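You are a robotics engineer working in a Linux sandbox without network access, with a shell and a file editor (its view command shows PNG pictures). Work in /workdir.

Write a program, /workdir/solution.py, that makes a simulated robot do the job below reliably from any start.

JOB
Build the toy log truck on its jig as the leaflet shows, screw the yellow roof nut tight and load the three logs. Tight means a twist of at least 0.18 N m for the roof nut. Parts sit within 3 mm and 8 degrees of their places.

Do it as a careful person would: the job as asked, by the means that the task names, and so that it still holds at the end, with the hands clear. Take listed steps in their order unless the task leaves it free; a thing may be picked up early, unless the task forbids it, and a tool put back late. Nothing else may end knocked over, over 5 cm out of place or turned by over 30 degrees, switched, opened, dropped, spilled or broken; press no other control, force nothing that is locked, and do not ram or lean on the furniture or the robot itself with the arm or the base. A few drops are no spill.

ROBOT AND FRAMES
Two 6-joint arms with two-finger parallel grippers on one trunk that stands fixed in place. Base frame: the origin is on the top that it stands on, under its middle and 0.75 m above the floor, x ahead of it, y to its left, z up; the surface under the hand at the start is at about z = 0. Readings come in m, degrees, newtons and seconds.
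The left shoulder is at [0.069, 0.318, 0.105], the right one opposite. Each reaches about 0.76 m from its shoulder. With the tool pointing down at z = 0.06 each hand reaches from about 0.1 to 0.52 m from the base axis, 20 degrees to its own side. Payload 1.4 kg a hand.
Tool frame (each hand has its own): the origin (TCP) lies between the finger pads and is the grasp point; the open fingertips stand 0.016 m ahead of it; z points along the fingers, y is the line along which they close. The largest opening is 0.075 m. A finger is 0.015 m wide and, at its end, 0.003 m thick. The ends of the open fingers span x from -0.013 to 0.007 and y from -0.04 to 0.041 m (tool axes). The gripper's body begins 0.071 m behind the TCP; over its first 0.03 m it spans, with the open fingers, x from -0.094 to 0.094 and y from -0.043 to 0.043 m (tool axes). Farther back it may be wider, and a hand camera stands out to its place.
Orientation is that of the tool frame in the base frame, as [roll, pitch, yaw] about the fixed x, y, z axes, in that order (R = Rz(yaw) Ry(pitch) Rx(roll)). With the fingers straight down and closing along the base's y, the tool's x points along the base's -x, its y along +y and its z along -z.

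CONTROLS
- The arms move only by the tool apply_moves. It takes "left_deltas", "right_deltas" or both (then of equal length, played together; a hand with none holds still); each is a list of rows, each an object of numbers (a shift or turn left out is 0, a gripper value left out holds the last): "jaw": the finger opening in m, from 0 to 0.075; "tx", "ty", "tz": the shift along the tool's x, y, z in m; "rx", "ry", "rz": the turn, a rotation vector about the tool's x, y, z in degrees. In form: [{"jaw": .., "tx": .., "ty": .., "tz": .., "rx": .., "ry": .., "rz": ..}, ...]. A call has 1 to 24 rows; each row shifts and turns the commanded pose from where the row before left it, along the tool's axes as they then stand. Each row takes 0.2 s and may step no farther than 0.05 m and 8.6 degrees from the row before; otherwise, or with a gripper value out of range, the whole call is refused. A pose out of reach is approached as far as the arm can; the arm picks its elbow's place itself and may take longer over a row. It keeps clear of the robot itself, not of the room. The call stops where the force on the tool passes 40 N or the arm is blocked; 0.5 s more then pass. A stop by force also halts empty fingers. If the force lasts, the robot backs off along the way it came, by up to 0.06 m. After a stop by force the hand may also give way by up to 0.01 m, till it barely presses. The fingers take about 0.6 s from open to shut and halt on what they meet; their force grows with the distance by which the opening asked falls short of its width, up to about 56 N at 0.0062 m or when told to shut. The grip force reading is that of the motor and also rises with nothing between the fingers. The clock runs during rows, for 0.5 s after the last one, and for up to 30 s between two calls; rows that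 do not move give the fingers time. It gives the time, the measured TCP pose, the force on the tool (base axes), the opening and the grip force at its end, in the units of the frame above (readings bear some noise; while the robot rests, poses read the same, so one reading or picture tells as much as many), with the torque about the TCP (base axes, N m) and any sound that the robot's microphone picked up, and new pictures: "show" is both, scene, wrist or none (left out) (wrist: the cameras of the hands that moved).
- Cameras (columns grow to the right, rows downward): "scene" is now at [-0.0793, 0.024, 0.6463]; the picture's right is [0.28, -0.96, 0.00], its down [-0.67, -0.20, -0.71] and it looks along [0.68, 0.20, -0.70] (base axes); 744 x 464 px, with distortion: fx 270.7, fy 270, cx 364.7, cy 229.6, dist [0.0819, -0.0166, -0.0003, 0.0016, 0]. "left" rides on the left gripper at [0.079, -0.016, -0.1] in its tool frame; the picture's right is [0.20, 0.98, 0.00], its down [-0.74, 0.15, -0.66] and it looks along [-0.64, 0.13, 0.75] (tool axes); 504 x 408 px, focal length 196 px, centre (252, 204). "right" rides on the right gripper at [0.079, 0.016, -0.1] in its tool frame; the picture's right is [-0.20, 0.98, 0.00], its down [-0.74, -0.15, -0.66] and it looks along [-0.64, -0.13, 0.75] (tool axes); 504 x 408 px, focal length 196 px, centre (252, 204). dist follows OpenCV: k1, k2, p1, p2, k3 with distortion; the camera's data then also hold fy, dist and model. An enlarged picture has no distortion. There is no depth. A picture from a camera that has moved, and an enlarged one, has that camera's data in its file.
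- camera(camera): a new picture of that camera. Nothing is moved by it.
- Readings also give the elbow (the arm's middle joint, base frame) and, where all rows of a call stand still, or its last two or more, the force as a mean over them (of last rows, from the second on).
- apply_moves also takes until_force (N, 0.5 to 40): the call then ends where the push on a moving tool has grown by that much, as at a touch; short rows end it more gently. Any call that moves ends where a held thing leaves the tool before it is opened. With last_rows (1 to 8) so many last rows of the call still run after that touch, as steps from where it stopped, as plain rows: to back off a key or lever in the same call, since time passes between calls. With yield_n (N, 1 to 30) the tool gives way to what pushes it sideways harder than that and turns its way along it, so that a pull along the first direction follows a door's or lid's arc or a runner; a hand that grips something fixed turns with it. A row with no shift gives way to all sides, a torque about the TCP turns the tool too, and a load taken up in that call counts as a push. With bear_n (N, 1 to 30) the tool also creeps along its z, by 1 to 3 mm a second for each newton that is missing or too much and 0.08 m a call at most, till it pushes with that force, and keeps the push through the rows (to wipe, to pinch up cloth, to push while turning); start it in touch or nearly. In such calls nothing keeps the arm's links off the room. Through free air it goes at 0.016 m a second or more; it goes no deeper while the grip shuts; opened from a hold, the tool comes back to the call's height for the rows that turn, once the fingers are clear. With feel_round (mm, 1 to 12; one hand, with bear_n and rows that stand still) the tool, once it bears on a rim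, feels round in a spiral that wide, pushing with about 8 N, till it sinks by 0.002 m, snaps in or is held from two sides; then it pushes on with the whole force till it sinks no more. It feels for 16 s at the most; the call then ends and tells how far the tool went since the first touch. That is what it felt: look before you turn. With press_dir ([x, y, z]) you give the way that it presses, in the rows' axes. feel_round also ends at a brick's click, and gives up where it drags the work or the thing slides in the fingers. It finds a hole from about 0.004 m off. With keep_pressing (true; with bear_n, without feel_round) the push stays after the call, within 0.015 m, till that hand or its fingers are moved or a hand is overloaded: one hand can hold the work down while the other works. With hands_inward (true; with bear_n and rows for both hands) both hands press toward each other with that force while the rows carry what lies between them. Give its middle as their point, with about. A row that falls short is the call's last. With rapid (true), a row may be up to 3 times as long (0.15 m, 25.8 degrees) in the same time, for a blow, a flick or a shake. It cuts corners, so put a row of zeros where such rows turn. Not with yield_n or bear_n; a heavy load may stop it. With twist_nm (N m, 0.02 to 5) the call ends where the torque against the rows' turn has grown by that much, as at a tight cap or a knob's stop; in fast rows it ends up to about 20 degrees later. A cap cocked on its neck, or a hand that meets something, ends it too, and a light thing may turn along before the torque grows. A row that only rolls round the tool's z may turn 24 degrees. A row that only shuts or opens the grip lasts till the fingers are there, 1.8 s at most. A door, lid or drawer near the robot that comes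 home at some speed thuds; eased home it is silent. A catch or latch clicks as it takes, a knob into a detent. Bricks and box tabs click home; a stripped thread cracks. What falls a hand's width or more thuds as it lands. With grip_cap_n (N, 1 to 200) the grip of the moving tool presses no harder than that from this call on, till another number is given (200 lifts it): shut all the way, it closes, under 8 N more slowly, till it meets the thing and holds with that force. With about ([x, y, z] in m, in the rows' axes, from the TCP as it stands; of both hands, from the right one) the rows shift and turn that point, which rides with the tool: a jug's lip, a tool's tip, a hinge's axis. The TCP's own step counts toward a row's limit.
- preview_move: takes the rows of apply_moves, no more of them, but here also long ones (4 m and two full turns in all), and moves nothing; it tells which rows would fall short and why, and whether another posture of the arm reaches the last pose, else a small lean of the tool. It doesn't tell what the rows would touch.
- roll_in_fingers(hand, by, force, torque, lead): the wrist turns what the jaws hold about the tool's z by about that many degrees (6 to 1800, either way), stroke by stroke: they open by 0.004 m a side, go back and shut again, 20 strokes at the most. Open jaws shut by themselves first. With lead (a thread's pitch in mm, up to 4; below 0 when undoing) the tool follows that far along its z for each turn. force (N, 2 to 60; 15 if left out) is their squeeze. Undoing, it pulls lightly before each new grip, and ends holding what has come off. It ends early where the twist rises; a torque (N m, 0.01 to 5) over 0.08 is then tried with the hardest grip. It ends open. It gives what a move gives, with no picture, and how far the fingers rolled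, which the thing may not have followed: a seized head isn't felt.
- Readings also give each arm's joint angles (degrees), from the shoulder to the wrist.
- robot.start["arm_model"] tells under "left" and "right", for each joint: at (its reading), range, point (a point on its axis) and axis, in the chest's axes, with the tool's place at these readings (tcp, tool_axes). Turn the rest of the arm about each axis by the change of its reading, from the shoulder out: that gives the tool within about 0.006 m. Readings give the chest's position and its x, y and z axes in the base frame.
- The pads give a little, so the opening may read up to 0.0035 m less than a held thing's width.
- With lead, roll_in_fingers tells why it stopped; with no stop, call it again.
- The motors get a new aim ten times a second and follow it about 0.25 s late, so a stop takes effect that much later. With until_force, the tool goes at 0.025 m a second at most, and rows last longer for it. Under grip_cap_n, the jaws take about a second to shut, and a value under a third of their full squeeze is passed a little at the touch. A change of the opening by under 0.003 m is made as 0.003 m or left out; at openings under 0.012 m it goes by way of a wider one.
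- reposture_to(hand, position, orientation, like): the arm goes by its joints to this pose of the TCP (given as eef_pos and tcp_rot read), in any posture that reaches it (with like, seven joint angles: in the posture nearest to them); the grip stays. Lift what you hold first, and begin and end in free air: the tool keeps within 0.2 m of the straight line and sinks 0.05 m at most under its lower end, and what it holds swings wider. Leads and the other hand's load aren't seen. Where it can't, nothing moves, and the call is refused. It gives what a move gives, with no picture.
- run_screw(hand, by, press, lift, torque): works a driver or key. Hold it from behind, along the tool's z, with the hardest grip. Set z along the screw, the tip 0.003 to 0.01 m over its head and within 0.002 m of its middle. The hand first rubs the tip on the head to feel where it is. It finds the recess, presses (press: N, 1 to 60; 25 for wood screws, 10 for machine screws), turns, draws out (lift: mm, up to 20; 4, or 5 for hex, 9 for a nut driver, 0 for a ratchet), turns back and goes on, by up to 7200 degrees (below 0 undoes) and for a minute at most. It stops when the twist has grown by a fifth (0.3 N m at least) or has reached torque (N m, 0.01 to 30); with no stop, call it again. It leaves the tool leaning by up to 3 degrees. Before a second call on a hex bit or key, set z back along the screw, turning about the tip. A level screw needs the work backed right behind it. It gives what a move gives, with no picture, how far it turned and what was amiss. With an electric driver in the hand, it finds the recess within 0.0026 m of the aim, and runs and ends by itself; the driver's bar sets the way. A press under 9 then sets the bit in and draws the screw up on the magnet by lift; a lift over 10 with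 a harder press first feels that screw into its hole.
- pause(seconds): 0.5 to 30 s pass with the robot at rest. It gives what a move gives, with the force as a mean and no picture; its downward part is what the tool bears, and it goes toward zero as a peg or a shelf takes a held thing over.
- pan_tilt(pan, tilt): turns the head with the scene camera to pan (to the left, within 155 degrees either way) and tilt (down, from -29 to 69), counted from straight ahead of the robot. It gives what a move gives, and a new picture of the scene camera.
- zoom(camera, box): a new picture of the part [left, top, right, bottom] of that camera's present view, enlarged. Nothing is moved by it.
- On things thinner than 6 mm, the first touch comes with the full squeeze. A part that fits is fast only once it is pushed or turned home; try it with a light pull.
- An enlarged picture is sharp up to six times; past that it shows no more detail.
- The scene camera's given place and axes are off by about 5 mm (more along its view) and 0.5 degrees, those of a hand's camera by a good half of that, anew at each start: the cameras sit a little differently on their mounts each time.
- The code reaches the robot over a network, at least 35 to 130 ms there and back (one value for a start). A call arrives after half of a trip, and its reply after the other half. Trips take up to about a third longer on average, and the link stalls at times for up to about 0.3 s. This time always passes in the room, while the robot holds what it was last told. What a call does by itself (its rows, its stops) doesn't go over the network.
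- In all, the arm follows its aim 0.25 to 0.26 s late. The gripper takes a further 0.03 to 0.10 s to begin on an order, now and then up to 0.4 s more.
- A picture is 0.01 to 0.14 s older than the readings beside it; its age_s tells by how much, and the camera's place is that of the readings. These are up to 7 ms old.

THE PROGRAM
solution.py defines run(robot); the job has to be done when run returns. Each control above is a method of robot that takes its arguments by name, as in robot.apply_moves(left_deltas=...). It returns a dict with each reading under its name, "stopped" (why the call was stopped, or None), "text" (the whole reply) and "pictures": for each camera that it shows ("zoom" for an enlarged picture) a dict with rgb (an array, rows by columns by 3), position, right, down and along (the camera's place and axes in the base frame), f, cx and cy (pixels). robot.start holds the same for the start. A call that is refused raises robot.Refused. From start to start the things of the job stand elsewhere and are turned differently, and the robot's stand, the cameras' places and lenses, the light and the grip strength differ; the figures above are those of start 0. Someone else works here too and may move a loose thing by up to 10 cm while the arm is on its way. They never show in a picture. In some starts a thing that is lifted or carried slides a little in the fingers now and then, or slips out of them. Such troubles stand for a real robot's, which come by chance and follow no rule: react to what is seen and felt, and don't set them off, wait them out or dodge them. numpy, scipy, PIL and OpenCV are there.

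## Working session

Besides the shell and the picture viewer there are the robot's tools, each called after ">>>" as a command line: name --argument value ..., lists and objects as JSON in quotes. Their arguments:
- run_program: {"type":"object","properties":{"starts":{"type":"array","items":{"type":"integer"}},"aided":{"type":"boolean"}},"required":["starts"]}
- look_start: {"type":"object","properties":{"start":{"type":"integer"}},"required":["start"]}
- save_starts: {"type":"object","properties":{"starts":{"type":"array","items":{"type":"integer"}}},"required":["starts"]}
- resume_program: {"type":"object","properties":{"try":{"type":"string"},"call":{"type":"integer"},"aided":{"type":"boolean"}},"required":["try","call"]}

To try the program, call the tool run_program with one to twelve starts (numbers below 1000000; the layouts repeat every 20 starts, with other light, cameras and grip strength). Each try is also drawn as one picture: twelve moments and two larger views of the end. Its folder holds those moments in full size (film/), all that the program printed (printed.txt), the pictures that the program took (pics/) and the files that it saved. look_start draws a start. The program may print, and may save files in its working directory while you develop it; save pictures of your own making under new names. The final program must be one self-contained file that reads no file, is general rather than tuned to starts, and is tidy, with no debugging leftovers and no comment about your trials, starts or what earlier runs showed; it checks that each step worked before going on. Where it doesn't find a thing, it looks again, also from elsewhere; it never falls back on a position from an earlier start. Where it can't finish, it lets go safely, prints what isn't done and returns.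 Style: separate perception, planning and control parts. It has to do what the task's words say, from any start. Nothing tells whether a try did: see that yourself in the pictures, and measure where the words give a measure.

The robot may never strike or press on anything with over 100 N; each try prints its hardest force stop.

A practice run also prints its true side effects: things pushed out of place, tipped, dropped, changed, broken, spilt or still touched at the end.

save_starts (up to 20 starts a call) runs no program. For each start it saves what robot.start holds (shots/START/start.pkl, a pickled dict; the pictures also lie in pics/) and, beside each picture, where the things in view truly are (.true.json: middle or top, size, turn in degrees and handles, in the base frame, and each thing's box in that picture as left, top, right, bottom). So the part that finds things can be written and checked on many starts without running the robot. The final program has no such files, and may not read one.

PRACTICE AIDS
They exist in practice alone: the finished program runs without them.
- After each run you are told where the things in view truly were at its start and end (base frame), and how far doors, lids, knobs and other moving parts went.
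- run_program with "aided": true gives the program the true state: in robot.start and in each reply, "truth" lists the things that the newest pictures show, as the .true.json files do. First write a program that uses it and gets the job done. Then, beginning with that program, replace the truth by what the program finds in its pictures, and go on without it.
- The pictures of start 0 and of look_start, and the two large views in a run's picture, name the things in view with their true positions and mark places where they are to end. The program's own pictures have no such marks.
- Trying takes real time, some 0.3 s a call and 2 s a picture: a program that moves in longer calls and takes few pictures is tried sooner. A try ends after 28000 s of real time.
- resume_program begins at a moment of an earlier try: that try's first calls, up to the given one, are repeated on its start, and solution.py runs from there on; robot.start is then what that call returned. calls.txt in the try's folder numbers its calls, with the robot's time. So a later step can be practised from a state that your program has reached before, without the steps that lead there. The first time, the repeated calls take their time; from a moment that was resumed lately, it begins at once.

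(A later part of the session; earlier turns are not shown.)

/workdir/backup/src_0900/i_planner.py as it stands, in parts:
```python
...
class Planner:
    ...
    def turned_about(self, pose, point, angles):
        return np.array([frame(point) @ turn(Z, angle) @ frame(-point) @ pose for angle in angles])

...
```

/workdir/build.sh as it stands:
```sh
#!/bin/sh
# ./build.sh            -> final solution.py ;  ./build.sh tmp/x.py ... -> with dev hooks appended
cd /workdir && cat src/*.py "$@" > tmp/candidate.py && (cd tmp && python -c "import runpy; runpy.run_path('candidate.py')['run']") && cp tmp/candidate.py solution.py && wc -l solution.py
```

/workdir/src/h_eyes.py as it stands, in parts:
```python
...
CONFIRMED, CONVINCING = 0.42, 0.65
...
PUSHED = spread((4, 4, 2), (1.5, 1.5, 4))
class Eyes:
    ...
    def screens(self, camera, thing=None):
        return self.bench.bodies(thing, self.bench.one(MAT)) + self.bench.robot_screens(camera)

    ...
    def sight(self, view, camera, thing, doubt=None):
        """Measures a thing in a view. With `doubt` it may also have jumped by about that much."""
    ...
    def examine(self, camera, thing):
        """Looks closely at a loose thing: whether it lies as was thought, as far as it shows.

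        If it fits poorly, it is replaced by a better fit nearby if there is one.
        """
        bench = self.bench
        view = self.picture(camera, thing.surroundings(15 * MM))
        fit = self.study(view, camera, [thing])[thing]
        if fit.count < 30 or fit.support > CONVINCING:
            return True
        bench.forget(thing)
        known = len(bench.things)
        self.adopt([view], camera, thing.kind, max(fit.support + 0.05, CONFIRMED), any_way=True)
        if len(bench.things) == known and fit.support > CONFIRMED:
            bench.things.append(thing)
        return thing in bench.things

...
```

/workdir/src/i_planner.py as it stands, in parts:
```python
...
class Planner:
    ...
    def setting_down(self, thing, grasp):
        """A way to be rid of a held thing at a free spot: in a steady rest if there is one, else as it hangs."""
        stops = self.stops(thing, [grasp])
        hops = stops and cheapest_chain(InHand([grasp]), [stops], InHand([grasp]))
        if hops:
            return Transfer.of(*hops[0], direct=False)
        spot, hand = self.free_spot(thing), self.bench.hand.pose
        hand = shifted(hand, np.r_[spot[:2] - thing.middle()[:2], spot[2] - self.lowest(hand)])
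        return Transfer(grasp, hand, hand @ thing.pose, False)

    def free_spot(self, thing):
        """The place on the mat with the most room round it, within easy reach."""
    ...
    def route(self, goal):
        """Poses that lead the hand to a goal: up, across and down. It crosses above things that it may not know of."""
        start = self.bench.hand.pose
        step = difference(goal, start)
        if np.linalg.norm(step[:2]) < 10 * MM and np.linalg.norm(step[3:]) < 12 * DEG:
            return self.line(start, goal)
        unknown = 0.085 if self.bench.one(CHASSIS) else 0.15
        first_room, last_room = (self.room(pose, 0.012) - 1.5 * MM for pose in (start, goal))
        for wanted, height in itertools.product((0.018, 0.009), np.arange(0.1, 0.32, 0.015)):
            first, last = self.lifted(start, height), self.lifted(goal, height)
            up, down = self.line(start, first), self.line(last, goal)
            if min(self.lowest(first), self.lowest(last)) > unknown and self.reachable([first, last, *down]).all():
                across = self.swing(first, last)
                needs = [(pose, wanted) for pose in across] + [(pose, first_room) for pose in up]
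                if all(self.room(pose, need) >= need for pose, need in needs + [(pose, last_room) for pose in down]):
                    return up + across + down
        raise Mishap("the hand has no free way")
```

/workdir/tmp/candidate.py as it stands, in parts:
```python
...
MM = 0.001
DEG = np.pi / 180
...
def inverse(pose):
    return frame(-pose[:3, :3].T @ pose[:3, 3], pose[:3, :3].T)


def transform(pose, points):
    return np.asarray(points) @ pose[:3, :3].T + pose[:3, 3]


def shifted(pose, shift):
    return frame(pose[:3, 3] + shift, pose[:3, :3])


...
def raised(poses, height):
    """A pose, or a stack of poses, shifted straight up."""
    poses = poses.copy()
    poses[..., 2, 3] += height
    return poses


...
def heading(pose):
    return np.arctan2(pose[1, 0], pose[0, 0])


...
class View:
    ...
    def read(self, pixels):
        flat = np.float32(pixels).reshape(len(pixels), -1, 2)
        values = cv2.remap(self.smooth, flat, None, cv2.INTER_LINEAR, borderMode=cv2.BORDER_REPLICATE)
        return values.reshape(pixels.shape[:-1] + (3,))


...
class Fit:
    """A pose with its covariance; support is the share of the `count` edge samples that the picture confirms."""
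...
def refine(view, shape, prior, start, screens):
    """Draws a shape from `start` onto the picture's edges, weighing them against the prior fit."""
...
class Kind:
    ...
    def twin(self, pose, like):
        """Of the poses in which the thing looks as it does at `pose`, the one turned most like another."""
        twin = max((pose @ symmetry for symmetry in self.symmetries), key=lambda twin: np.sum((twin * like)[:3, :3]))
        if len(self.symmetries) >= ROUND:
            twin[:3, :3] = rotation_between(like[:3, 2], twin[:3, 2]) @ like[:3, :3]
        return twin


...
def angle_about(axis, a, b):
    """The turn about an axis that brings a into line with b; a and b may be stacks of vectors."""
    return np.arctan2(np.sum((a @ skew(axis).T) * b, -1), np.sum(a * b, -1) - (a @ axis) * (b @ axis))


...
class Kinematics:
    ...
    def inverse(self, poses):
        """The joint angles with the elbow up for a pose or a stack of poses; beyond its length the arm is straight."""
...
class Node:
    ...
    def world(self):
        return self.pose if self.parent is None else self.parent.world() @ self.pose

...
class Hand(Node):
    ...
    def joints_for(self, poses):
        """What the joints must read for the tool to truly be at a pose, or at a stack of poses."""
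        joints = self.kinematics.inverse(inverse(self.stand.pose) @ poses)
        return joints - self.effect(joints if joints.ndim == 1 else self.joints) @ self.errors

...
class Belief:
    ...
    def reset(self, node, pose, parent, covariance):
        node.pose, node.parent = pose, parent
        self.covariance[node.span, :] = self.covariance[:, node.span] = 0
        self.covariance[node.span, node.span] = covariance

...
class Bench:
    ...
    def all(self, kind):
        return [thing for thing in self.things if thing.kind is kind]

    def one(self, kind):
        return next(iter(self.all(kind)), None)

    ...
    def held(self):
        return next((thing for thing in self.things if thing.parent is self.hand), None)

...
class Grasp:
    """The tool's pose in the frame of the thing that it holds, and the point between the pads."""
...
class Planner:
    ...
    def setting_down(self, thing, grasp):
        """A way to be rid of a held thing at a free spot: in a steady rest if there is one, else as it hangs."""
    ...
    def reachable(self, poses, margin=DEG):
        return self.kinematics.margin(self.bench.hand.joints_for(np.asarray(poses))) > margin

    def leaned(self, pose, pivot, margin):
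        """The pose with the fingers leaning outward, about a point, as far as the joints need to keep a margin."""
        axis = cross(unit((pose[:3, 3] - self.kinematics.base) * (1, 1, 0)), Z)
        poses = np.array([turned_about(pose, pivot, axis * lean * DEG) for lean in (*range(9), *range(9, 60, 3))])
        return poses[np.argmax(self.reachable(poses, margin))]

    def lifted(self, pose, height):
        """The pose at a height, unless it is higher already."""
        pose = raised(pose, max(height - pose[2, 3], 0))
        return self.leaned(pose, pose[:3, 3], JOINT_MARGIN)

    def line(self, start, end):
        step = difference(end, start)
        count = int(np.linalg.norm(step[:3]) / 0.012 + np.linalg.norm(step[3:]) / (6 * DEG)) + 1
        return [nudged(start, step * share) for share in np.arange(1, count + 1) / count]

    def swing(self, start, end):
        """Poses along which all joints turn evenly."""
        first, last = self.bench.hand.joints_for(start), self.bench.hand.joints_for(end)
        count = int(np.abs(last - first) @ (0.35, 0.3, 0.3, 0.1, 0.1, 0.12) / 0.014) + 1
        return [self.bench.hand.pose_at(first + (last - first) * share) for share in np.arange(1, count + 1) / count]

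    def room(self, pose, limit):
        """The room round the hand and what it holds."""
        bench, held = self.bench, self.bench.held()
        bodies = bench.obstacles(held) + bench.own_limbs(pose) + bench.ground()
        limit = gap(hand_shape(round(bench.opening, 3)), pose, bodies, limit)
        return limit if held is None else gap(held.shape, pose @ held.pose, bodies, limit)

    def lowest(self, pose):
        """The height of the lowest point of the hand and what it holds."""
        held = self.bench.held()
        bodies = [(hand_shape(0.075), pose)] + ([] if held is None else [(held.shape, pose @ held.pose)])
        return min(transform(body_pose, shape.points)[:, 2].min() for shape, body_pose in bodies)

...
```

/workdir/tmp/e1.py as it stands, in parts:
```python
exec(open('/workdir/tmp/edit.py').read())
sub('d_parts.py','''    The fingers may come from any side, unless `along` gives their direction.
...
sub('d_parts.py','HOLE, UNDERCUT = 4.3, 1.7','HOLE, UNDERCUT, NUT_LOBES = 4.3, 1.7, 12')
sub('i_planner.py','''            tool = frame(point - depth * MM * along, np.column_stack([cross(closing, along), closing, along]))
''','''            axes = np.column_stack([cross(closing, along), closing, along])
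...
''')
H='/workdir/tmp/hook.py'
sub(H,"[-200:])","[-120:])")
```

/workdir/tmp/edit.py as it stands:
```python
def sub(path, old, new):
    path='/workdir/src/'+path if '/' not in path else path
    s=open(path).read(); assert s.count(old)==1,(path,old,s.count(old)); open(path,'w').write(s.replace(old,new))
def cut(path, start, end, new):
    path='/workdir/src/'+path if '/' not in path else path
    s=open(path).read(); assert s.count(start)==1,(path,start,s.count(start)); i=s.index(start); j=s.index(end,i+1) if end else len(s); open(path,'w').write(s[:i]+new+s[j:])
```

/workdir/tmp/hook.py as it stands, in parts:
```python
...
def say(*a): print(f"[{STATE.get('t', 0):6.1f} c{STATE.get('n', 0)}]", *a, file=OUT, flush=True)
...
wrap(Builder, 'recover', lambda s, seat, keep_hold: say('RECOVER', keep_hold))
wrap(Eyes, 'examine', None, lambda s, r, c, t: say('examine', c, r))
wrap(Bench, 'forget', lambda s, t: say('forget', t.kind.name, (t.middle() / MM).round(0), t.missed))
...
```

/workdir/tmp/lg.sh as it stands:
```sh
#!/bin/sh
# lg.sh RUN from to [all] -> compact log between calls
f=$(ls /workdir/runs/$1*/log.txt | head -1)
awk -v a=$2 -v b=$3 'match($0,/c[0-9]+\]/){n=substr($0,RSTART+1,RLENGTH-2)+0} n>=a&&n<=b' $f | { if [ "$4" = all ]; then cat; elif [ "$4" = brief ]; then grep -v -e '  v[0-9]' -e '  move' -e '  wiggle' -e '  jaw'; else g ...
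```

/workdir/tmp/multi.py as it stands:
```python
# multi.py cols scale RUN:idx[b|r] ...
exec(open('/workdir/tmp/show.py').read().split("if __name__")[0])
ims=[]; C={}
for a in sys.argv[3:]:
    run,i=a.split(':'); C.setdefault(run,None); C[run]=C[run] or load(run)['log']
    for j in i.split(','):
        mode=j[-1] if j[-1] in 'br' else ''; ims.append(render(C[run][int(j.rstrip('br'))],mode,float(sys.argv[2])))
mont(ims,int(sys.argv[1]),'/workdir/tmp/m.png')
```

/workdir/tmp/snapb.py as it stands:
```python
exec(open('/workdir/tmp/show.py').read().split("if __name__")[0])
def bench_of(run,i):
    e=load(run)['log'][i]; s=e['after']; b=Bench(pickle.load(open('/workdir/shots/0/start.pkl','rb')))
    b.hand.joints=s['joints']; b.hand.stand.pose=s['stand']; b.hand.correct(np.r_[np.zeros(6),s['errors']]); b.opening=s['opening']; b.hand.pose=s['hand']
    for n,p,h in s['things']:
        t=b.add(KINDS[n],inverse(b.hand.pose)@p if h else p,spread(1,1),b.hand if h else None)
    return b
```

```bash
cd /workdir && cat > tmp/t_x.py <<'E'
exec(open('/workdir/tmp/snapb.py').read())
b=bench_of('026_start2',-1); P=Planner(b); start=b.hand.pose; t=b.held()
g=Grasp(inverse(t.pose),np.array([0,0,.01]),.029,0); tr=P.setting_down(t,g); goal=P.leaned(raised(tr.hand,.04),tr.hand[:3,3],2*DEG); print(goal, b.hand.joints_for(goal)/DEG)
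goal=raised(t.kind.twin(tr.destination,tr.hand@t.pose),.04)@inverse(t.pose)
print(P.room(goal,.012),P.room(start,.012))
for h in (.1,.13,.16,.2,.25):
    f,l=P.lifted(start,h),P.lifted(goal,h); d=P.line(l,goal); print(h,P.lowest(f),P.lowest(l),P.reachable([f,l,*d]),min(P.room(p,.03) for p in P.line(start,f)),[round(P.room(p,.03)/MM) for p in P.swing(f,l)[::2]],min(P.room(p,.03) for p in d))
E
python tmp/t_x.py
```

```text
[[ 0.9249  0.1415  0.3528  0.4699]
 [ 0.174  -0.9828 -0.062   0.2352]
 [ 0.3379  0.1188 -0.9336  0.0741]
 [ 0.      0.      0.      1.    ]] [  10.7122    7.022   116.1857   35.7861   90.973  -162.0826]
0.009664536744883517 0.012
0.1 0.07685634142943233 0.0768563414294323 [ True False False False False] 0.02388205812854681 [23, 26, 30, 30, 30, 28, 24, 20, 17, 14, 11, 13, 19, 18, 16, 15, 19, 25, 22, 21, 24, 28, 30, 30, 30, 30, 30, 30, 30, 30, 30, 30, 23, 12] 0.009664536744883517
0.13 0.10685634142943233 0.1068563414294323 [ True False False False False False False] 0.02388205812854681 [23, 26, 30, 30, 30, 30, 30, 30, 30, 30, 30, 30, 30, 30, 30, 30, 30, 30, 30, 30, 30, 30, 30, 30, 30, 30, 30, 30, 30, 30, 30, 30, 27, 16] 0.009664536744883517
0.16 0.13685634142943234 0.13685634142943232 [ True False False False False False False False False False] 0.02388205812854681 [23, 27, 30, 30, 30, 30, 30, 30, 30, 30, 30, 30, 30, 30, 30, 30, 30, 30, 30, 30, 30, 30, 30, 30, 30, 30, 30, 30, 30, 30, 30, 30, 30] 0.009664536744883517
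0.2 0.17660927851776181 0.1768563414294323 [ True False False False False False False False False False False False False] 0.024080813652469463 [26, 26, 30, 30, 30, 30, 30, 30, 30, 30, 30, 30, 30, 30, 30, 30, 30, 30, 30, 30, 30, 30, 30, 30, 30, 30, 30, 30, 30, 30, 30, 30, 30, 30] 0.009664536744883517
0.25 0.21922431490440966 0.22685634142943228 [ True False False False False False False False False False False False False False False False False] 0.02040320848740168 [23, 26, 30, 30, 30, 30, 30, 30, 30, 30, 30, 30, 30, 30, 30, 30, 30, 30, 30, 30, 30, 30, 30, 30, 30, 30, 30, 30, 30, 30, 30, 30, 30, 30, 30, 30, 30, 30, 30] 0.009664536744883517
```

```bash
cd /workdir && python - <<'E'
exec(open('/workdir/tmp/edit.py').read())
sub('i_planner.py','''        spot, hand = self.free_spot(thing), self.bench.hand.pose
        hand = shifted(hand, np.r_[spot[:2] - thing.middle()[:2], spot[2] - self.lowest(hand)])
''','''        spot, hand, base = self.free_spot(thing), self.bench.hand.pose, self.kinematics.base
        hand = turned_about(hand, base, Z * angle_about(Z, thing.middle() - base, spot - base))
        middle = transform(hand @ thing.pose, thing.shape.middle)
        hand = shifted(hand, np.r_[spot[:2] - middle[:2], spot[2] - self.lowest(hand)])
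''')
sub('i_planner.py','''        for wanted, height in itertools.product((0.018, 0.009), np.arange(0.1, 0.32, 0.015)):
''','''        for wanted, height in itertools.product((0.018, 0.009, 0.003), np.arange(0.1, 0.32, 0.015)):
''')
sub('i_planner.py','''                needs = [(pose, wanted) for pose in across] + [(pose, first_room) for pose in up]
                if all(self.room(pose, need) >= need for pose, need in needs + [(pose, last_room) for pose in down]):
''','''                legs = (across, wanted), (up, min(first_room, wanted)), (down, min(last_room, wanted))
                if all(self.room(pose, need) >= need for poses, need in legs for pose in poses):
''')
E
grep -n "===== deck" runs/021_start[36]/log.txt | cut -c1-80;  W=125 tmp/lg.sh 021_start3 168 216 | grep -v "  jaw" | head -60
```

```text
runs/021_start3/log.txt:212:[ 170.0 c150] ===== deck cpu 56 wall 351
runs/021_start3/log.txt:293:[ 244.1 c217] ===== deck cpu 66 wall 476
runs/021_start3/log.txt:361:[ 289.7 c269] ===== deck cpu 71 wall 562
runs/021_start3/log.txt:438:[ 351.8 c331] ===== deck cpu 78 wall 667
runs/021_start3/log.txt:480:[ 399.2 c368] ===== deck cpu 92 wall 730
runs/021_start6/log.txt:211:[ 165.2 c149] ===== deck cpu 56 wall 354
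runs/021_start6/log.txt:305:[ 241.2 c226] ===== deck cpu 67 wall 483
runs/021_start6/log.txt:374:[ 286.3 c279] ===== deck cpu 72 wall 567
runs/021_start6/log.txt:453:[ 345.6 c342] ===== deck cpu 79 wall 662
runs/021_start6/log.txt:571:[ 442.2 c442] ===== deck cpu 99 wall 813
c169] move 90 (340,342,163) face -89 lean 12 miss [-0.2,-3.3,1.5,-0.2,-0.3,-0.5] F [4.3,2.3,2.3] 
c172] seat h 101.0 lead 99.8 [-4.6,-0.8,100.4,1.0,0.3,0.4] in hand [-0.8,0,1.0,-0.2,-0.2,0.1]
c172] gate 0.091
c173] move 1 (339,337,155) face -90 lean 12 miss [1.4,1.1,2.6,0,-0.5,0.2] F [-6.4,0.1,-5.1] 
c174] move 1 (340,338,157) face -90 lean 12 miss [0.3,0.2,1.3,0,-0.4,0.2] F [-0.3,-0.1,-2.8] 
c177] seat h 94.0 lead 93.4 [0.6,-0.7,93.3,-0.2,0,-0.4] in hand [-0.7,0,1.0,-0.1,-0.2,0.1]
c178] wiggle 23 (340,337,154) face -90 lean 12 miss [0.4,1.0,-6.4,0.1,0.7,0.5] F [0.1,1.4,3.3] g 
c181] seat h 84.0 lead 91.3 [0.6,-1.0,91.1,0.8,-0.1,-0.5] in hand [-0.7,0,1.0,-0.1,-0.2,0.1]
c182] move 1 (340,336,157) face -90 lean 12 miss [0.1,1.8,0.9,0.1,-0.4,0] F [1.6,0.5,-3.4] 
c183] move 1 (342,337,157) face -90 lean 12 miss [-1.6,1.1,1.1,0.1,-0.1,0.3] F [-2.8,1.1,-3.4] Mz -0.11 
c184] move 1 (342,337,157) face -90 lean 12 miss [-1.2,1.0,1.0,0.1,-0.1,0] F [1.0,0.6,-1.0] 
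c187] seat h 94.0 lead 93.7 [0.6,1.1,93.3,0,-0.2,-0.1] in hand [-0.7,0,0.9,-0.1,-0.2,0.1]
c188] move 1 (341,338,157) face -90 lean 12 miss [-0.4,0.3,0.7,0.1,-0.2,-0.1] F [4.2,-0.1,-0.7] 
c189] move 1 (342,338,158) face -90 lean 12 miss [-0.7,-0.1,0,0.2,0.2,0.4] F [1.3,-0.1,-0.4] 
c192] seat h 94.0 lead 94.4 [0.5,0.3,94.0,0.1,-0.2,-0.6] in hand [-0.7,0,0.9,-0.1,-0.2,0.1]
c193] wiggle 23 (342,338,154) face -90 lean 12 miss [-0.8,0.7,-7.8,0.2,1.4,0.2] F [1.1,0.4,3.8] g 
c196] seat h 84.0 lead 91.6 [-0.4,0.4,91.1,1.5,-0.3,0] in hand [-0.7,0,0.9,-0.1,-0.2,0.1]
c197] move 1 (341,338,158) face -90 lean 12 miss [0,0.5,0.1,0,-0.3,0] F [-1.4,-0.4,-2.1] 
c198] move 1 (341,338,157) face -90 lean 12 miss [-0.1,0.5,0.4,-0.1,-0.1,0] F [-1.0,0.3,-3.2] 
c201] seat h 94.0 lead 94.0 [0.2,0,93.8,0,-0.1,0] in hand [-0.6,0,0.9,-0.1,-0.2,0.1]
c202] wiggle 23 (340,338,154) face -90 lean 12 miss [0.8,-0.1,-9.3,0.1,1.5,0.2] F [-2.0,-0.4,2.4] g 
c205] seat h 84.0 lead 91.5 [0.2,-1.6,91.2,1.5,-0.2,-0.3] in hand [-0.6,0,0.9,-0.1,-0.2,0.1]
c206] move 1 (339,338,158) face -90 lean 12 miss [0.2,0.4,0.1,0,-0.1,0] F [6.4,-0.1,1.5] 
c207] move 1 (340,338,157) face -90 lean 12 miss [0.5,0.4,0.5,0.1,0.1,0] F [-1.7,-0.9,-3.0] 
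c208] move 1 (342,338,159) face -90 lean 12 miss [-0.5,0.3,-0.8,0,0.2,-0.1] F [-2.1,-0.5,-2.4] 
c211] seat h 94.0 lead 95.2 [-0.4,0.1,95.0,0.3,-0.1,0.1] in hand [-0.6,0,0.9,-0.1,-0.2,0.1]
c212] wiggle 23 (341,337,154) face -90 lean 12 miss [0.2,0.9,-10.8,0.2,1.4,0.1] F [-1.3,0.1,4.5] g 
c215] seat h 84.0 lead 91.7 [0.2,-0.7,91.0,1.5,-0.4,-0.1] in hand [-0.6,0,0.9,-0.1,-0.2,0.1]
c216] move 1 (340,337,157) face -90 lean 12 miss [0.3,0.5,0.5,0,-0.1,0] F [-2.1,-0.3,-3.9] 
c216] MISHAP in pass_gate the deck does not go in
c216] RECOVER True
```

```bash
cd /workdir && W=200 tmp/lg.sh 021_start3 193 196 all; python tmp/multi.py 3 0.9 021_start3:$(grep -h "c19[456]\]   v" runs/021_start3/log.txt | sed -E 's/.* v([0-9]+) .*/\1/' | tr '\n' ',' | sed 's/,$//'); grep -n "deck" runs/021_start3/printed.txt;  W=125 tmp/lg.sh 021_start3 368 440 brief | head -20
```

```text
c193] wiggle 23 (342,338,154) face -90 lean 12 miss [-0.8,0.7,-7.8,0.2,1.4,0.2] F [1.1,0.4,3.8] g 
c194] v105 left f196 wheel 0.71/35 d0.2,0.0; deck 0.76/182 d0.1,0.0; hood 0.57/119 d1.1,0.2
c195] v106 left f685 wheel 0.74/37 d0.2,0.1; deck 0.59/173 d0.1,0.0; exhau 0.71/37 d0.2,0.6
c196] v107 scene f1974 chass 0.62/237 d0.1,0.0; wheel 0.63/275 d0.1,0.0; wheel 0.70/263 d0,0.0; deck 0.74/255 d0.5,0.1; wheel 0.53/76 d0,0.0
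c196] seat h 84.0 lead 91.6 [-0.4,0.4,91.1,1.5,-0.3,0] in hand [-0.7,0,0.9,-0.1,-0.2,0.1]
1:c216 deck: the deck does not go in
2:c268 deck: the deck does not go in
3:c317 deck: the deck does not go in
4:c367 deck: the deck slid in the fingers
c368] ===== deck cpu 92 wall 730
c368] plan HELD (340,331,166) face 90 lean 1 -> (341,331,70) face 90 lean 0 direct w 60 cost 0.0
c372] seat h 101.0 lead 98.0 [-0.6,-0.4,98.2,0.8,0.1,-0.2] in hand [0,0.3,0,-0.1,0,0.0]
c372] gate 0.091
c377] seat h 94.0 lead 93.7 [-1.2,1.1,93.8,0.2,0.1,0] in hand [0,0.3,0.1,-0.1,0.1,0]
c382] seat h 94.0 lead 91.9 [-1.7,0.6,92.6,-0.1,0.3,0.5] in hand [-1.8,1.1,1.8,-0.6,-0.4,-0.4]
c387] seat h 94.0 lead 99.5 [2.3,-5.6,98.9,-0.3,-0.4,-0.3] in hand [1.9,0.5,-3.4,0.2,0,0.0]
c392] seat h 94.0 lead 94.4 [0,-1.4,94.3,0.1,-0.1,-0.1] in hand [0.5,0.1,-0.7,0.2,0,0.1]
c396] seat h 84.0 lead 84.7 [-0.8,-0.8,84.1,0,-0.3,-0.2] in hand [0.4,0.1,-0.5,0.1,0,0.0]
c401] seat h 59.7 lead 61.9 [-0.7,-0.7,61.9,-0.2,0,0] in hand [0.5,0.1,-0.6,0.1,0,0.0]
c406] seat h 36.9 lead 37.2 [0.2,-0.8,37.0,-0.1,-0.1,-0.1] in hand [0.5,0.1,-0.6,0.1,0,0.0]
c406] gate 0.03
c410] seat h 33.0 lead 33.4 [0.1,-0.8,33.2,0,-0.1,-0.1] in hand [0.5,0.1,-0.6,0.1,0,0.0]
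c414] seat h 23.0 lead 24.5 [-0.4,-0.8,23.9,0.1,-0.3,0.1] in hand [0.5,0.1,-0.6,0.1,0,0.0]
c420] seat h 0.0 lead 0.2 [-0.2,-0.5,-0.2,0.1,-0.2,-0.2] in hand [0.5,0.1,-0.6,0.1,0,0]
c426] CHECK True deck [0,-0.4,0,0,0.0,-0.2]
c426] ===== hood cpu 100 wall 807
c426] plan (474,382,35) face 12 lean 4 -> (341,236,83) face -90 lean 3 direct w 46 cost 0.3
c440] taken [-0.2,0.1,0,0,0.2,-0.2]
```

View /workdir/tmp/m.png

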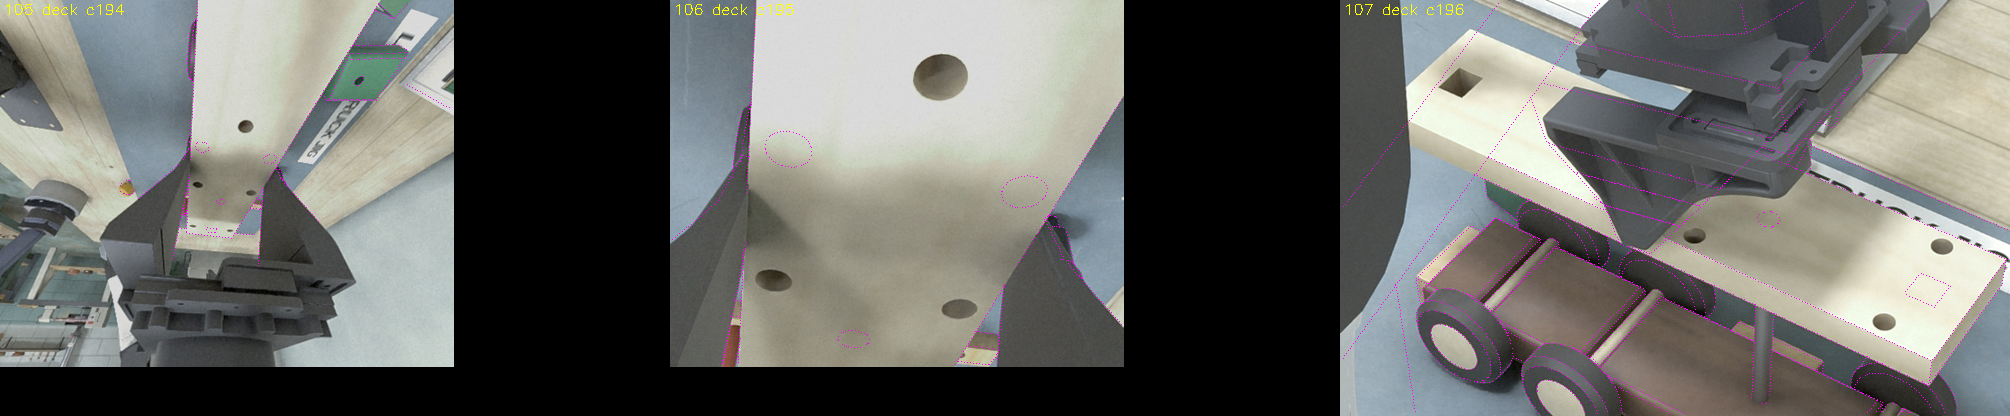

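```bash
cd /workdir && python - <<'E'
exec(open('/workdir/tmp/edit.py').read())
sub('h_eyes.py','''        If it fits poorly, it is replaced by a better fit nearby if there is one.
''','''        It is turned round if it fits better so; if it fits poorly, a better fit nearby takes its place.
''')
sub('h_eyes.py','''        if fit.count < 30 or fit.support > CONVINCING:
            return True
''','''        turned_round = Fit(turned_about(thing.world(), thing.middle(), Z * np.pi), PUSHED)
        if refine(view, thing.shape, turned_round, turned_round.pose, self.screens(camera, thing)).support > fit.support + 0.05:
            self.belief.reset(thing, turned_round.pose, None, PUSHED)
            fit = self.sight(view, camera, thing)
        if fit.count < 30 or fit.support > CONVINCING:
            return True
''')
sub('/workdir/tmp/hook.py',"say('examine', c, r)","say('examine', c, r, f'yaw {heading(t.world()) / DEG:.0f}')")
E
./build.sh tmp/hook.py; cp -r src backup/src_1230; cat > tmp/sum.sh <<'E'
#!/bin/sh
# sum.sh RUN -> mishaps and last line per start
for d in /workdir/runs/$1_*; do echo "== $(basename $d): $(tail -1 $d/log.txt | cut -c1-16)"; cut -c1-110 $d/printed.txt | awk '{k=$0; sub(/^c[0-9]+ /,"",k); if(k==p) n++; else {if(NR>1) print l (n>1?" x" n:""); l=$0; n=1}; p=k} END{print l}' | head -${2:-14}; done
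E
chmod +x tmp/sum.sh
```

```text
2472 solution.py
```

>>> run_program --starts '[2,3,5,6,7,8,9,10]'

```text
start 2: the program ran to its end; ended at 846 s after 709 calls; force stops 0; side effects: none; picture: runs/027_start2/film.png
truly, at the start (base frame, m): wheel set middle [0.262, 0.529, 0.035], turned -90.0 degrees; wheel set middle [0.262, 0.614, 0.035], turned -90.0 degrees; wheel set middle [0.262, 0.699, 0.035], turned -90.0 degrees; truck deck middle [0.377, 0.631, 0.019], turned -90.0 degrees; truck cab middle [0.472, 0.54, 0.043], turned -90.0 degrees; truck hood middle [0.426, 0.449, 0.025], turned 170.0 degrees; cab roof middle [0.472, 0.655, 0.019], turned 75.0 degrees; exhaust stack middle [0.437, 0.137, 0.033], turned -175.0 degrees; load stake middle [0.247, 0.08, 0.039], turned -90.0 degrees; load stake middle [0.297, 0.08, 0.039], turned -90.0 degrees; load stake middle [0.347, 0.08, 0.039], turned -90.0 degrees; load stake middle [0.397, 0.08, 0.039], turned -90.0 degrees; toy log middle [0.267, -0.032, 0.02], turned -153.0 degrees; toy log middle [0.337, -0.032, 0.02], turned -153.0 degrees; toy log middle [0.407, -0.032, 0.02], turned -151.0 degrees; roof nut middle [0.164, 0.11, 0.016], turned -157.0 degrees
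truly, at the end (base frame, m): wheel set middle [0.345, 0.425, 0.036], turned -92.0 degrees; wheel set middle [0.343, 0.365, 0.036], turned -91.0 degrees; wheel set middle [0.34, 0.24, 0.036], turned 89.0 degrees; truck deck middle [0.343, 0.331, 0.051], turned -92.0 degrees; truck cab middle [0.341, 0.29, 0.091], turned -92.0 degrees; truck hood middle [0.34, 0.232, 0.073], turned -92.0 degrees; cab roof middle [0.341, 0.29, 0.118], turned -1.0 degrees; exhaust stack middle [0.247, 0.528, 0.019], turned -81.0 degrees; load stake middle [0.247, 0.08, 0.039], turned -90.0 degrees; load stake middle [0.297, 0.08, 0.039], turned -90.0 degrees; load stake middle [0.347, 0.08, 0.039], turned -90.0 degrees; load stake middle [0.397, 0.08, 0.039], turned -90.0 degrees; toy log middle [0.267, -0.032, 0.02], turned 180.0 degrees; toy log middle [0.337, -0.032, 0.02], turned 17.0 degrees; toy log middle [0.407, -0.032, 0.02], turned 0.0 degrees; roof nut middle [0.342, 0.29, 0.137], turned -43.0 degrees
c591 exhaust stack: the exhaust stack slid in the fingers
c641 exhaust stack: the exhaust stack does not go in
c661 exhaust stack: the exhaust stack slid in the fingers
c682 exhaust stack: no way is found to bring the exhaust stack from where it is to its place
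c685 exhaust stack: no way is found to bring the exhaust stack from where it is to its place
c688 exhaust stack: no way is found to bring the exhaust stack from where it is to its place
c691 exhaust stack: no way is found to bring the exhaust stack from where it is to its place
c694 exhaust stack: no way is found to bring the exhaust stack from where it is to its place
c697 exhaust stack: no way is found to bring the exhaust stack from where it is to its place
c700 exhaust stack: no way is found to bring the exhaust stack from where it is to its place
c703 exhaust stack: no way is found to bring the exhaust stack from where it is to its place
c706 exhaust stack: no way is found to bring the exhaust stack from where it is to its place
Stopped: the exhaust stack could not be put in its place
Not done: exhaust stack, stake 1, stake 2, stake 3, stake 4, log 1, log 2, log 3.
cpu 156s wall 1525s calls 709 pics 368

start 3: the program ran to its end; ended at 1080 s after 965 calls; force stops 0; side effects: none; picture: runs/027_start3/film.png
truly, at the start (base frame, m): wheel set middle [0.262, 0.529, 0.035], turned -90.0 degrees; wheel set middle [0.262, 0.614, 0.035], turned -90.0 degrees; wheel set middle [0.262, 0.699, 0.035], turned -90.0 degrees; truck deck middle [0.377, 0.631, 0.019], turned -90.0 degrees; truck cab middle [0.422, 0.456, 0.043], turned -102.0 degrees; truck hood middle [0.476, 0.378, 0.025], turned 12.0 degrees; cab roof middle [0.472, 0.732, 0.019], turned -90.0 degrees; exhaust stack middle [0.458, 0.208, 0.033], turned -110.0 degrees; load stake middle [0.247, 0.08, 0.039], turned -90.0 degrees; load stake middle [0.297, 0.08, 0.039], turned -90.0 degrees; load stake middle [0.347, 0.08, 0.039], turned -90.0 degrees; load stake middle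 [0.397, 0.08, 0.039], turned -90.0 degrees; toy log middle [0.267, -0.032, 0.02], turned -150.0 degrees; toy log middle [0.337, -0.032, 0.02], turned -149.0 degrees; toy log middle [0.407, -0.032, 0.02], turned -147.0 degrees; roof nut middle [0.163, 0.07, 0.016], turned -40.0 degrees
truly, at the end (base frame, m): wheel set middle [0.346, 0.425, 0.036], turned -92.0 degrees; wheel set middle [0.345, 0.365, 0.036], turned -91.0 degrees; wheel set middle [0.34, 0.241, 0.036], turned 88.0 degrees; truck deck middle [0.344, 0.331, 0.051], turned -92.0 degrees; truck cab middle [0.342, 0.291, 0.091], turned -93.0 degrees; truck hood middle [0.34, 0.233, 0.073], turned -92.0 degrees; cab roof middle [0.342, 0.291, 0.118], turned 177.0 degrees; exhaust stack middle [0.341, 0.241, 0.097], turned 179.0 degrees; load stake middle [0.369, 0.352, 0.074], turned -36.0 degrees; load stake middle [0.32, 0.353, 0.074], turned 9.0 degrees; load stake middle [0.372, 0.436, 0.074], turned -35.0 degrees; load stake middle [0.323, 0.437, 0.074], turned -34.0 degrees; toy log middle [0.335, 0.395, 0.068], turned -2.0 degrees; toy log middle [0.346, 0.395, 0.082], turned 178.0 degrees; roof nut middle [0.342, 0.29, 0.137], turned 53.0 degrees; truck chassis middle [0.343, 0.332, 0.08], turned -92.0 degrees
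c171 deck: the arm was stopped (stopped in row 3 (left hand): the held thing left the tool; the commanded pose is now the measured one)
c172 deck: the arm was stopped (stopped in row 1 (left hand): the held thing left the tool; the commanded pose is now the measured one)
c177 deck: the deck lies otherwise than it seemed
c611 exhaust stack: the exhaust stack slid in the fingers
The truck is built, its roof nut is tight and the logs are loaded.
cpu 202s wall 1761s calls 965 pics 501

start 5: the program ran to its end; ended at 1433 s after 1118 calls; force stops 0; side effects: none; picture: runs/027_start5/film.png
truly, at the start (base frame, m): wheel set middle [0.262, 0.529, 0.035], turned -90.0 degrees; wheel set middle [0.262, 0.614, 0.035], turned -90.0 degrees; wheel set middle [0.262, 0.699, 0.035], turned -90.0 degrees; truck deck middle [0.377, 0.631, 0.019], turned -90.0 degrees; truck cab middle [0.493, 0.369, 0.043], turned 12.0 degrees; truck hood middle [0.491, 0.614, 0.025], turned 81.0 degrees; cab roof middle [0.472, 0.732, 0.019], turned -90.0 degrees; exhaust stack middle [0.514, 0.281, 0.033], turned 117.0 degrees; load stake middle [0.247, 0.08, 0.039], turned -90.0 degrees; load stake middle [0.297, 0.08, 0.039], turned -90.0 degrees; load stake middle [0.347, 0.08, 0.039], turned -90.0 degrees; load stake middle [0.397, 0.08, 0.039], turned -90.0 degrees; toy log middle [0.267, -0.032, 0.02], turned -157.0 degrees; toy log middle [0.337, -0.032, 0.02], turned -157.0 degrees; toy log middle [0.407, -0.032, 0.02], turned -156.0 degrees; roof nut middle [0.279, 0.451, 0.022], turned 78.0 degrees
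truly, at the end (base frame, m): wheel set middle [0.347, 0.425, 0.036], turned -92.0 degrees; wheel set middle [0.344, 0.365, 0.036], turned -92.0 degrees; wheel set middle [0.34, 0.24, 0.036], turned 88.0 degrees; truck deck middle [0.343, 0.331, 0.051], turned -92.0 degrees; truck cab middle [0.341, 0.291, 0.091], turned -2.0 degrees; truck hood middle [0.34, 0.233, 0.073], turned -92.0 degrees; cab roof middle [0.341, 0.291, 0.118], turned 178.0 degrees; exhaust stack middle [0.34, 0.241, 0.097], turned 34.0 degrees; load stake middle [0.366, 0.352, 0.074], turned -42.0 degrees; load stake middle [0.321, 0.353, 0.074], turned -3.0 degrees; load stake middle [0.369, 0.436, 0.074], turned -34.0 degrees; load stake middle [0.322, 0.437, 0.074], turned -34.0 degrees; toy log middle [0.355, 0.395, 0.068], turned -2.0 degrees; toy log middle [0.336, 0.401, 0.068], turned -1.0 degrees; toy log middle [0.407, -0.032, 0.02], turned 0.0 degrees; roof nut middle [0.342, 0.29, 0.137], turned 164.0 degrees
c172 deck: the deck slid in the fingers
c391 roof nut: the arm was stopped (stopped in row 3 (left hand): the held thing left the tool; the commanded pose is now the measured one)
c657 roof nut: the roof nut does not get tight
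c1059 log 2: the log slid in the fingers
c1064 log 2: the log slid in the fingers
c1088 log 2: the log 2 does not sit in its place
c1091 log 2: no way is found to bring the log 2 from where it is to its place
c1094 log 2: no way is found to bring the log 2 from where it is to its place
c1097 log 2: no way is found to bring the log 2 from where it is to its place
c1100 log 2: no way is found to bring the log 2 from where it is to its place
c1103 log 2: no way is found to bring the log 2 from where it is to its place
c1106 log 2: no way is found to bring the log 2 from where it is to its place
c1109 log 2: no way is found to bring the log 2 from where it is to its place
c1112 log 2: no way is found to bring the log 2 from where it is to its place
c1115 log 2: no way is found to bring the log 2 from where it is to its place
Stopped: the log 2 could not be put in its place
Not done: log 2, log 3.
cpu 1410s wall 3234s calls 1118 pics 558

start 6: the program ran to its end; ended at 1068 s after 1000 calls; force stops 0; side effects: none; picture: runs/027_start6/film.png
truly, at the start (base frame, m): wheel set middle [0.262, 0.529, 0.035], turned -90.0 degrees; wheel set middle [0.262, 0.614, 0.035], turned -90.0 degrees; wheel set middle [0.262, 0.699, 0.035], turned -90.0 degrees; truck deck middle [0.377, 0.631, 0.019], turned -90.0 degrees; truck cab middle [0.46, 0.345, 0.043], turned -111.0 degrees; truck hood middle [0.472, 0.631, 0.025], turned -90.0 degrees; cab roof middle [0.472, 0.732, 0.019], turned -90.0 degrees; exhaust stack middle [0.448, -0.049, 0.033], turned 25.0 degrees; load stake middle [0.247, 0.08, 0.039], turned -90.0 degrees; load stake middle [0.297, 0.08, 0.039], turned -90.0 degrees; load stake middle [0.347, 0.08, 0.039], turned -90.0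 degrees; load stake middle [0.397, 0.08, 0.039], turned -90.0 degrees; toy log middle [0.267, -0.032, 0.02], turned -160.0 degrees; toy log middle [0.337, -0.032, 0.02], turned -160.0 degrees; toy log middle [0.407, -0.032, 0.02], turned -159.0 degrees; roof nut middle [0.19, -0.028, 0.022], turned 110.0 degrees
truly, at the end (base frame, m): wheel set middle [0.344, 0.425, 0.036], turned -92.0 degrees; wheel set middle [0.343, 0.365, 0.036], turned -92.0 degrees; wheel set middle [0.34, 0.24, 0.036], turned 88.0 degrees; truck deck middle [0.342, 0.331, 0.051], turned -92.0 degrees; truck cab middle [0.342, 0.29, 0.091], turned -92.0 degrees; truck hood middle [0.34, 0.232, 0.073], turned -92.0 degrees; cab roof middle [0.341, 0.289, 0.118], turned 178.0 degrees; exhaust stack middle [0.34, 0.24, 0.097], turned -154.0 degrees; load stake middle [0.366, 0.352, 0.074], turned -4.0 degrees; load stake middle [0.319, 0.353, 0.074], turned -40.0 degrees; load stake middle [0.369, 0.436, 0.074], turned -31.0 degrees; load stake middle [0.321, 0.437, 0.074], turned -35.0 degrees; toy log middle [0.333, 0.397, 0.068], turned -1.0 degrees; toy log middle [0.344, 0.395, 0.083], turned -2.0 degrees; roof nut middle [0.342, 0.29, 0.137], turned 150.0 degrees; truck chassis middle [0.343, 0.332, 0.08], turned -92.0 degrees
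The truck is built, its roof nut is tight and the logs are loaded.
cpu 192s wall 1725s calls 1000 pics 536

start 7: the program ran to its end; ended at 1068 s after 1021 calls; force stops 0; side effects: none; picture: runs/027_start7/film.png
truly, at the start (base frame, m): wheel set middle [0.262, 0.529, 0.035], turned -90.0 degrees; wheel set middle [0.262, 0.614, 0.035], turned -90.0 degrees; wheel set middle [0.262, 0.699, 0.035], turned -90.0 degrees; truck deck middle [0.377, 0.631, 0.019], turned -90.0 degrees; truck cab middle [0.449, 0.315, 0.043], turned -159.0 degrees; truck hood middle [0.456, 0.652, 0.025], turned -22.0 degrees; cab roof middle [0.492, 0.75, 0.019], turned 10.0 degrees; exhaust stack middle [0.444, -0.023, 0.033], turned -21.0 degrees; load stake middle [0.247, 0.08, 0.039], turned -90.0 degrees; load stake middle [0.297, 0.08, 0.039], turned -90.0 degrees; load stake middle [0.347, 0.08, 0.039], turned -90.0 degrees; load stake middle [0.397, 0.08, 0.039], turned -90.0 degrees; toy log middle [0.267, -0.032, 0.02], turned -153.0 degrees; toy log middle [0.337, -0.032, 0.02], turned -153.0 degrees; toy log middle [0.407, -0.032, 0.02], turned -151.0 degrees; roof nut middle [0.156, 0.166, 0.014], turned -99.0 degrees
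truly, at the end (base frame, m): wheel set middle [0.346, 0.425, 0.036], turned -92.0 degrees; wheel set middle [0.344, 0.365, 0.036], turned -92.0 degrees; wheel set middle [0.34, 0.24, 0.036], turned 88.0 degrees; truck deck middle [0.343, 0.331, 0.051], turned -92.0 degrees; truck cab middle [0.342, 0.289, 0.091], turned 176.0 degrees; truck hood middle [0.339, 0.233, 0.073], turned -92.0 degrees; cab roof middle [0.342, 0.289, 0.118], turned -4.0 degrees; exhaust stack middle [0.34, 0.241, 0.097], turned 15.0 degrees; load stake middle [0.367, 0.351, 0.074], turned -44.0 degrees; load stake middle [0.32, 0.353, 0.074], turned -44.0 degrees; load stake middle [0.369, 0.435, 0.074], turned -26.0 degrees; load stake middle [0.322, 0.436, 0.074], turned -34.0 degrees; toy log middle [0.334, 0.393, 0.068], turned -2.0 degrees; toy log middle [0.345, 0.393, 0.083], turned 179.0 degrees; roof nut middle [0.342, 0.29, 0.137], turned 45.0 degrees; truck chassis middle [0.343, 0.332, 0.08], turned -92.0 degrees
The truck is built, its roof nut is tight and the logs are loaded.
cpu 192s wall 1733s calls 1021 pics 530

start 8: the program ran to its end; ended at 1057 s after 957 calls; force stops 0; side effects: none; picture: runs/027_start8/film.png
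truly, at the start (base frame, m): wheel set middle [0.262, 0.529, 0.035], turned -90.0 degrees; wheel set middle [0.262, 0.614, 0.035], turned -90.0 degrees; wheel set middle [0.262, 0.699, 0.035], turned -90.0 degrees; truck deck middle [0.381, 0.714, 0.019], turned 97.0 degrees; truck cab middle [0.427, 0.503, 0.043], turned 157.0 degrees; truck hood middle [0.472, 0.631, 0.025], turned -90.0 degrees; cab roof middle [0.472, 0.732, 0.019], turned -90.0 degrees; exhaust stack middle [0.485, 0.053, 0.033], turned 94.0 degrees; load stake middle [0.247, 0.08, 0.039], turned -90.0 degrees; load stake middle [0.297, 0.08, 0.039], turned -90.0 degrees; load stake middle [0.347, 0.08, 0.039], turned -90.0 degrees; load stake middle [0.397, 0.08, 0.039], turned -90.0 degrees; toy log middle [0.267, -0.032, 0.02], turned -146.0 degrees; toy log middle [0.337, -0.032, 0.02], turned -146.0 degrees; toy log middle [0.407, -0.032, 0.02], turned -144.0 degrees; truck chassis middle [0.342, 0.332, 0.08], turned -90.0 degrees
truly, at the end (base frame, m): wheel set middle [0.346, 0.425, 0.036], turned -92.0 degrees; wheel set middle [0.344, 0.365, 0.036], turned -92.0 degrees; wheel set middle [0.34, 0.24, 0.036], turned 88.0 degrees; truck deck middle [0.343, 0.331, 0.051], turned -92.0 degrees; truck cab middle [0.342, 0.29, 0.091], turned 88.0 degrees; truck hood middle [0.339, 0.232, 0.073], turned -91.0 degrees; cab roof middle [0.342, 0.29, 0.118], turned 178.0 degrees; exhaust stack middle [0.339, 0.24, 0.097], turned -88.0 degrees; load stake middle [0.367, 0.351, 0.074], turned -40.0 degrees; load stake middle [0.32, 0.352, 0.074], turned -51.0 degrees; load stake middle [0.37, 0.435, 0.074], turned -73.0 degrees; load stake middle [0.322, 0.437, 0.074], turned 51.0 degrees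; toy log middle [0.334, 0.393, 0.068], turned -2.0 degrees; toy log middle [0.345, 0.396, 0.083], turned -180.0 degrees; roof nut middle [0.342, 0.29, 0.137], turned 168.0 degrees; truck chassis middle [0.343, 0.332, 0.08], turned -92.0 degrees
The truck is built, its roof nut is tight and the logs are loaded.
cpu 176s wall 1720s calls 957 pics 500

start 9: the program ran to its end; ended at 556 s after 468 calls; force stops 0; side effects: none; picture: runs/027_start9/film.png
truly, at the start (base frame, m): wheel set middle [0.262, 0.529, 0.035], turned -90.0 degrees; wheel set middle [0.262, 0.614, 0.035], turned -90.0 degrees; wheel set middle [0.262, 0.699, 0.035], turned -90.0 degrees; truck deck middle [0.377, 0.631, 0.019], turned -90.0 degrees; truck cab middle [0.451, 0.337, 0.043], turned 78.0 degrees; truck hood middle [0.472, 0.631, 0.025], turned -90.0 degrees; cab roof middle [0.475, 0.748, 0.019], turned -172.0 degrees; exhaust stack middle [0.468, 0.273, 0.033], turned -108.0 degrees; load stake middle [0.247, 0.08, 0.039], turned -90.0 degrees; load stake middle [0.297, 0.08, 0.039], turned -90.0 degrees; load stake middle [0.347, 0.08, 0.039], turned -90.0 degrees; load stake middle [0.397, 0.08, 0.039], turned -90.0 degrees; toy log middle [0.267, -0.032, 0.02], turned -158.0 degrees; toy log middle [0.337, -0.032, 0.02], turned -158.0 degrees; toy log middle [0.407, -0.032, 0.02], turned -157.0 degrees; roof nut middle [0.222, 0.026, 0.022], turned 23.0 degrees
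truly, at the end (base frame, m): wheel set middle [0.341, 0.425, 0.036], turned -90.0 degrees; wheel set middle [0.341, 0.365, 0.036], turned -90.0 degrees; wheel set middle [0.342, 0.24, 0.036], turned 90.0 degrees; truck deck middle [0.341, 0.331, 0.051], turned -90.0 degrees; truck cab middle [0.478, 0.406, 0.043], turned 75.0 degrees; truck hood middle [0.227, 0.563, 0.028], turned -5.0 degrees; cab roof middle [0.475, 0.748, 0.019], turned -172.0 degrees; exhaust stack middle [0.468, 0.273, 0.033], turned -108.0 degrees; load stake middle [0.247, 0.08, 0.039], turned -90.0 degrees; load stake middle [0.297, 0.08, 0.039], turned -90.0 degrees; load stake middle [0.347, 0.08, 0.039], turned -90.0 degrees; load stake middle [0.397, 0.08, 0.039], turned -90.0 degrees; toy log middle [0.267, -0.032, 0.02], turned 180.0 degrees; toy log middle [0.337, -0.032, 0.02], turned 179.0 degrees; toy log middle [0.407, -0.032, 0.02], turned 0.0 degrees; roof nut middle [0.222, 0.026, 0.022], turned 23.0 degrees
c225 hood: the hood lies otherwise than it seemed
c242 hood: the hood lies otherwise than it seemed
c270 hood: the hood slid in the fingers
c300 hood: the hood lies otherwise than it seemed
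c335 hood: the hood slid in the fingers
c373 hood: the hood slid in the fingers
c373 hood: a pose is out of reach
c373 hood: a pose is out of reach
c406 hood: the hood lies otherwise than it seemed
c423 hood: the hood lies otherwise than it seemed
c454 hood: the hood slid in the fingers
Stopped: the hood could not be put in its place
Not done: hood, cab, roof, roof nut, exhaust stack, stake 1, stake 2, stake 3, stake 4, log 1, log 2, log 3.
cpu 212s wall 958s calls 468 pics 257

start 10: the program ran to its end; ended at 1438 s after 1310 calls; force stops 0; side effects: none; picture: runs/027_start10/film.png
truly, at the start (base frame, m): wheel set middle [0.262, 0.529, 0.035], turned -90.0 degrees; wheel set middle [0.262, 0.614, 0.035], turned -90.0 degrees; wheel set middle [0.262, 0.699, 0.035], turned -90.0 degrees; truck deck middle [0.377, 0.631, 0.019], turned -90.0 degrees; truck cab middle [0.492, 0.503, 0.043], turned -108.0 degrees; truck hood middle [0.472, 0.631, 0.025], turned -90.0 degrees; cab roof middle [0.472, 0.732, 0.019], turned -90.0 degrees; exhaust stack middle [0.501, 0.308, 0.033], turned -134.0 degrees; load stake middle [0.247, 0.08, 0.039], turned -90.0 degrees; load stake middle [0.297, 0.08, 0.039], turned -90.0 degrees; load stake middle [0.347, 0.08, 0.039], turned -90.0 degrees; load stake middle [0.397, 0.08, 0.039], turned -90.0 degrees; toy log middle [0.267, -0.032, 0.02], turned -157.0 degrees; toy log middle [0.337, -0.032, 0.02], turned -157.0 degrees; toy log middle [0.407, -0.032, 0.02], turned -156.0 degrees; roof nut middle [0.24, 0.317, 0.022], turned -40.0 degrees
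truly, at the end (base frame, m): wheel set middle [0.346, 0.425, 0.036], turned -92.0 degrees; wheel set middle [0.343, 0.365, 0.036], turned -92.0 degrees; wheel set middle [0.34, 0.24, 0.036], turned 88.0 degrees; truck deck middle [0.342, 0.331, 0.051], turned -92.0 degrees; truck cab middle [0.341, 0.29, 0.091], turned -92.0 degrees; truck hood middle [0.339, 0.232, 0.073], turned -90.0 degrees; cab roof middle [0.341, 0.289, 0.118], turned 178.0 degrees; exhaust stack middle [0.339, 0.24, 0.097], turned 64.0 degrees; load stake middle [0.366, 0.352, 0.074], turned -32.0 degrees; load stake middle [0.319, 0.353, 0.074], turned -38.0 degrees; load stake middle [0.368, 0.436, 0.074], turned -20.0 degrees; load stake middle [0.321, 0.437, 0.074], turned -57.0 degrees; toy log middle [0.334, 0.394, 0.068], turned -2.0 degrees; toy log middle [0.343, 0.393, 0.083], turned 178.0 degrees; roof nut middle [0.342, 0.29, 0.137], turned -116.0 degrees; truck chassis middle [0.343, 0.332, 0.08], turned -92.0 degrees
c269 hood: the hood lies otherwise than it seemed
c285 hood: the hood lies otherwise than it seemed
c333 hood: the hood slid in the fingers
c488 cab: the cab does not go in
c561 roof: the roof lies otherwise than it seemed
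c1128 log 1: the log 1 does not sit in its place
c1249 log 3: the fingers met something on their way to the log
The truck is built, its roof nut is tight and the logs are loaded.
cpu 313s wall 2289s calls 1310 pics 711
```

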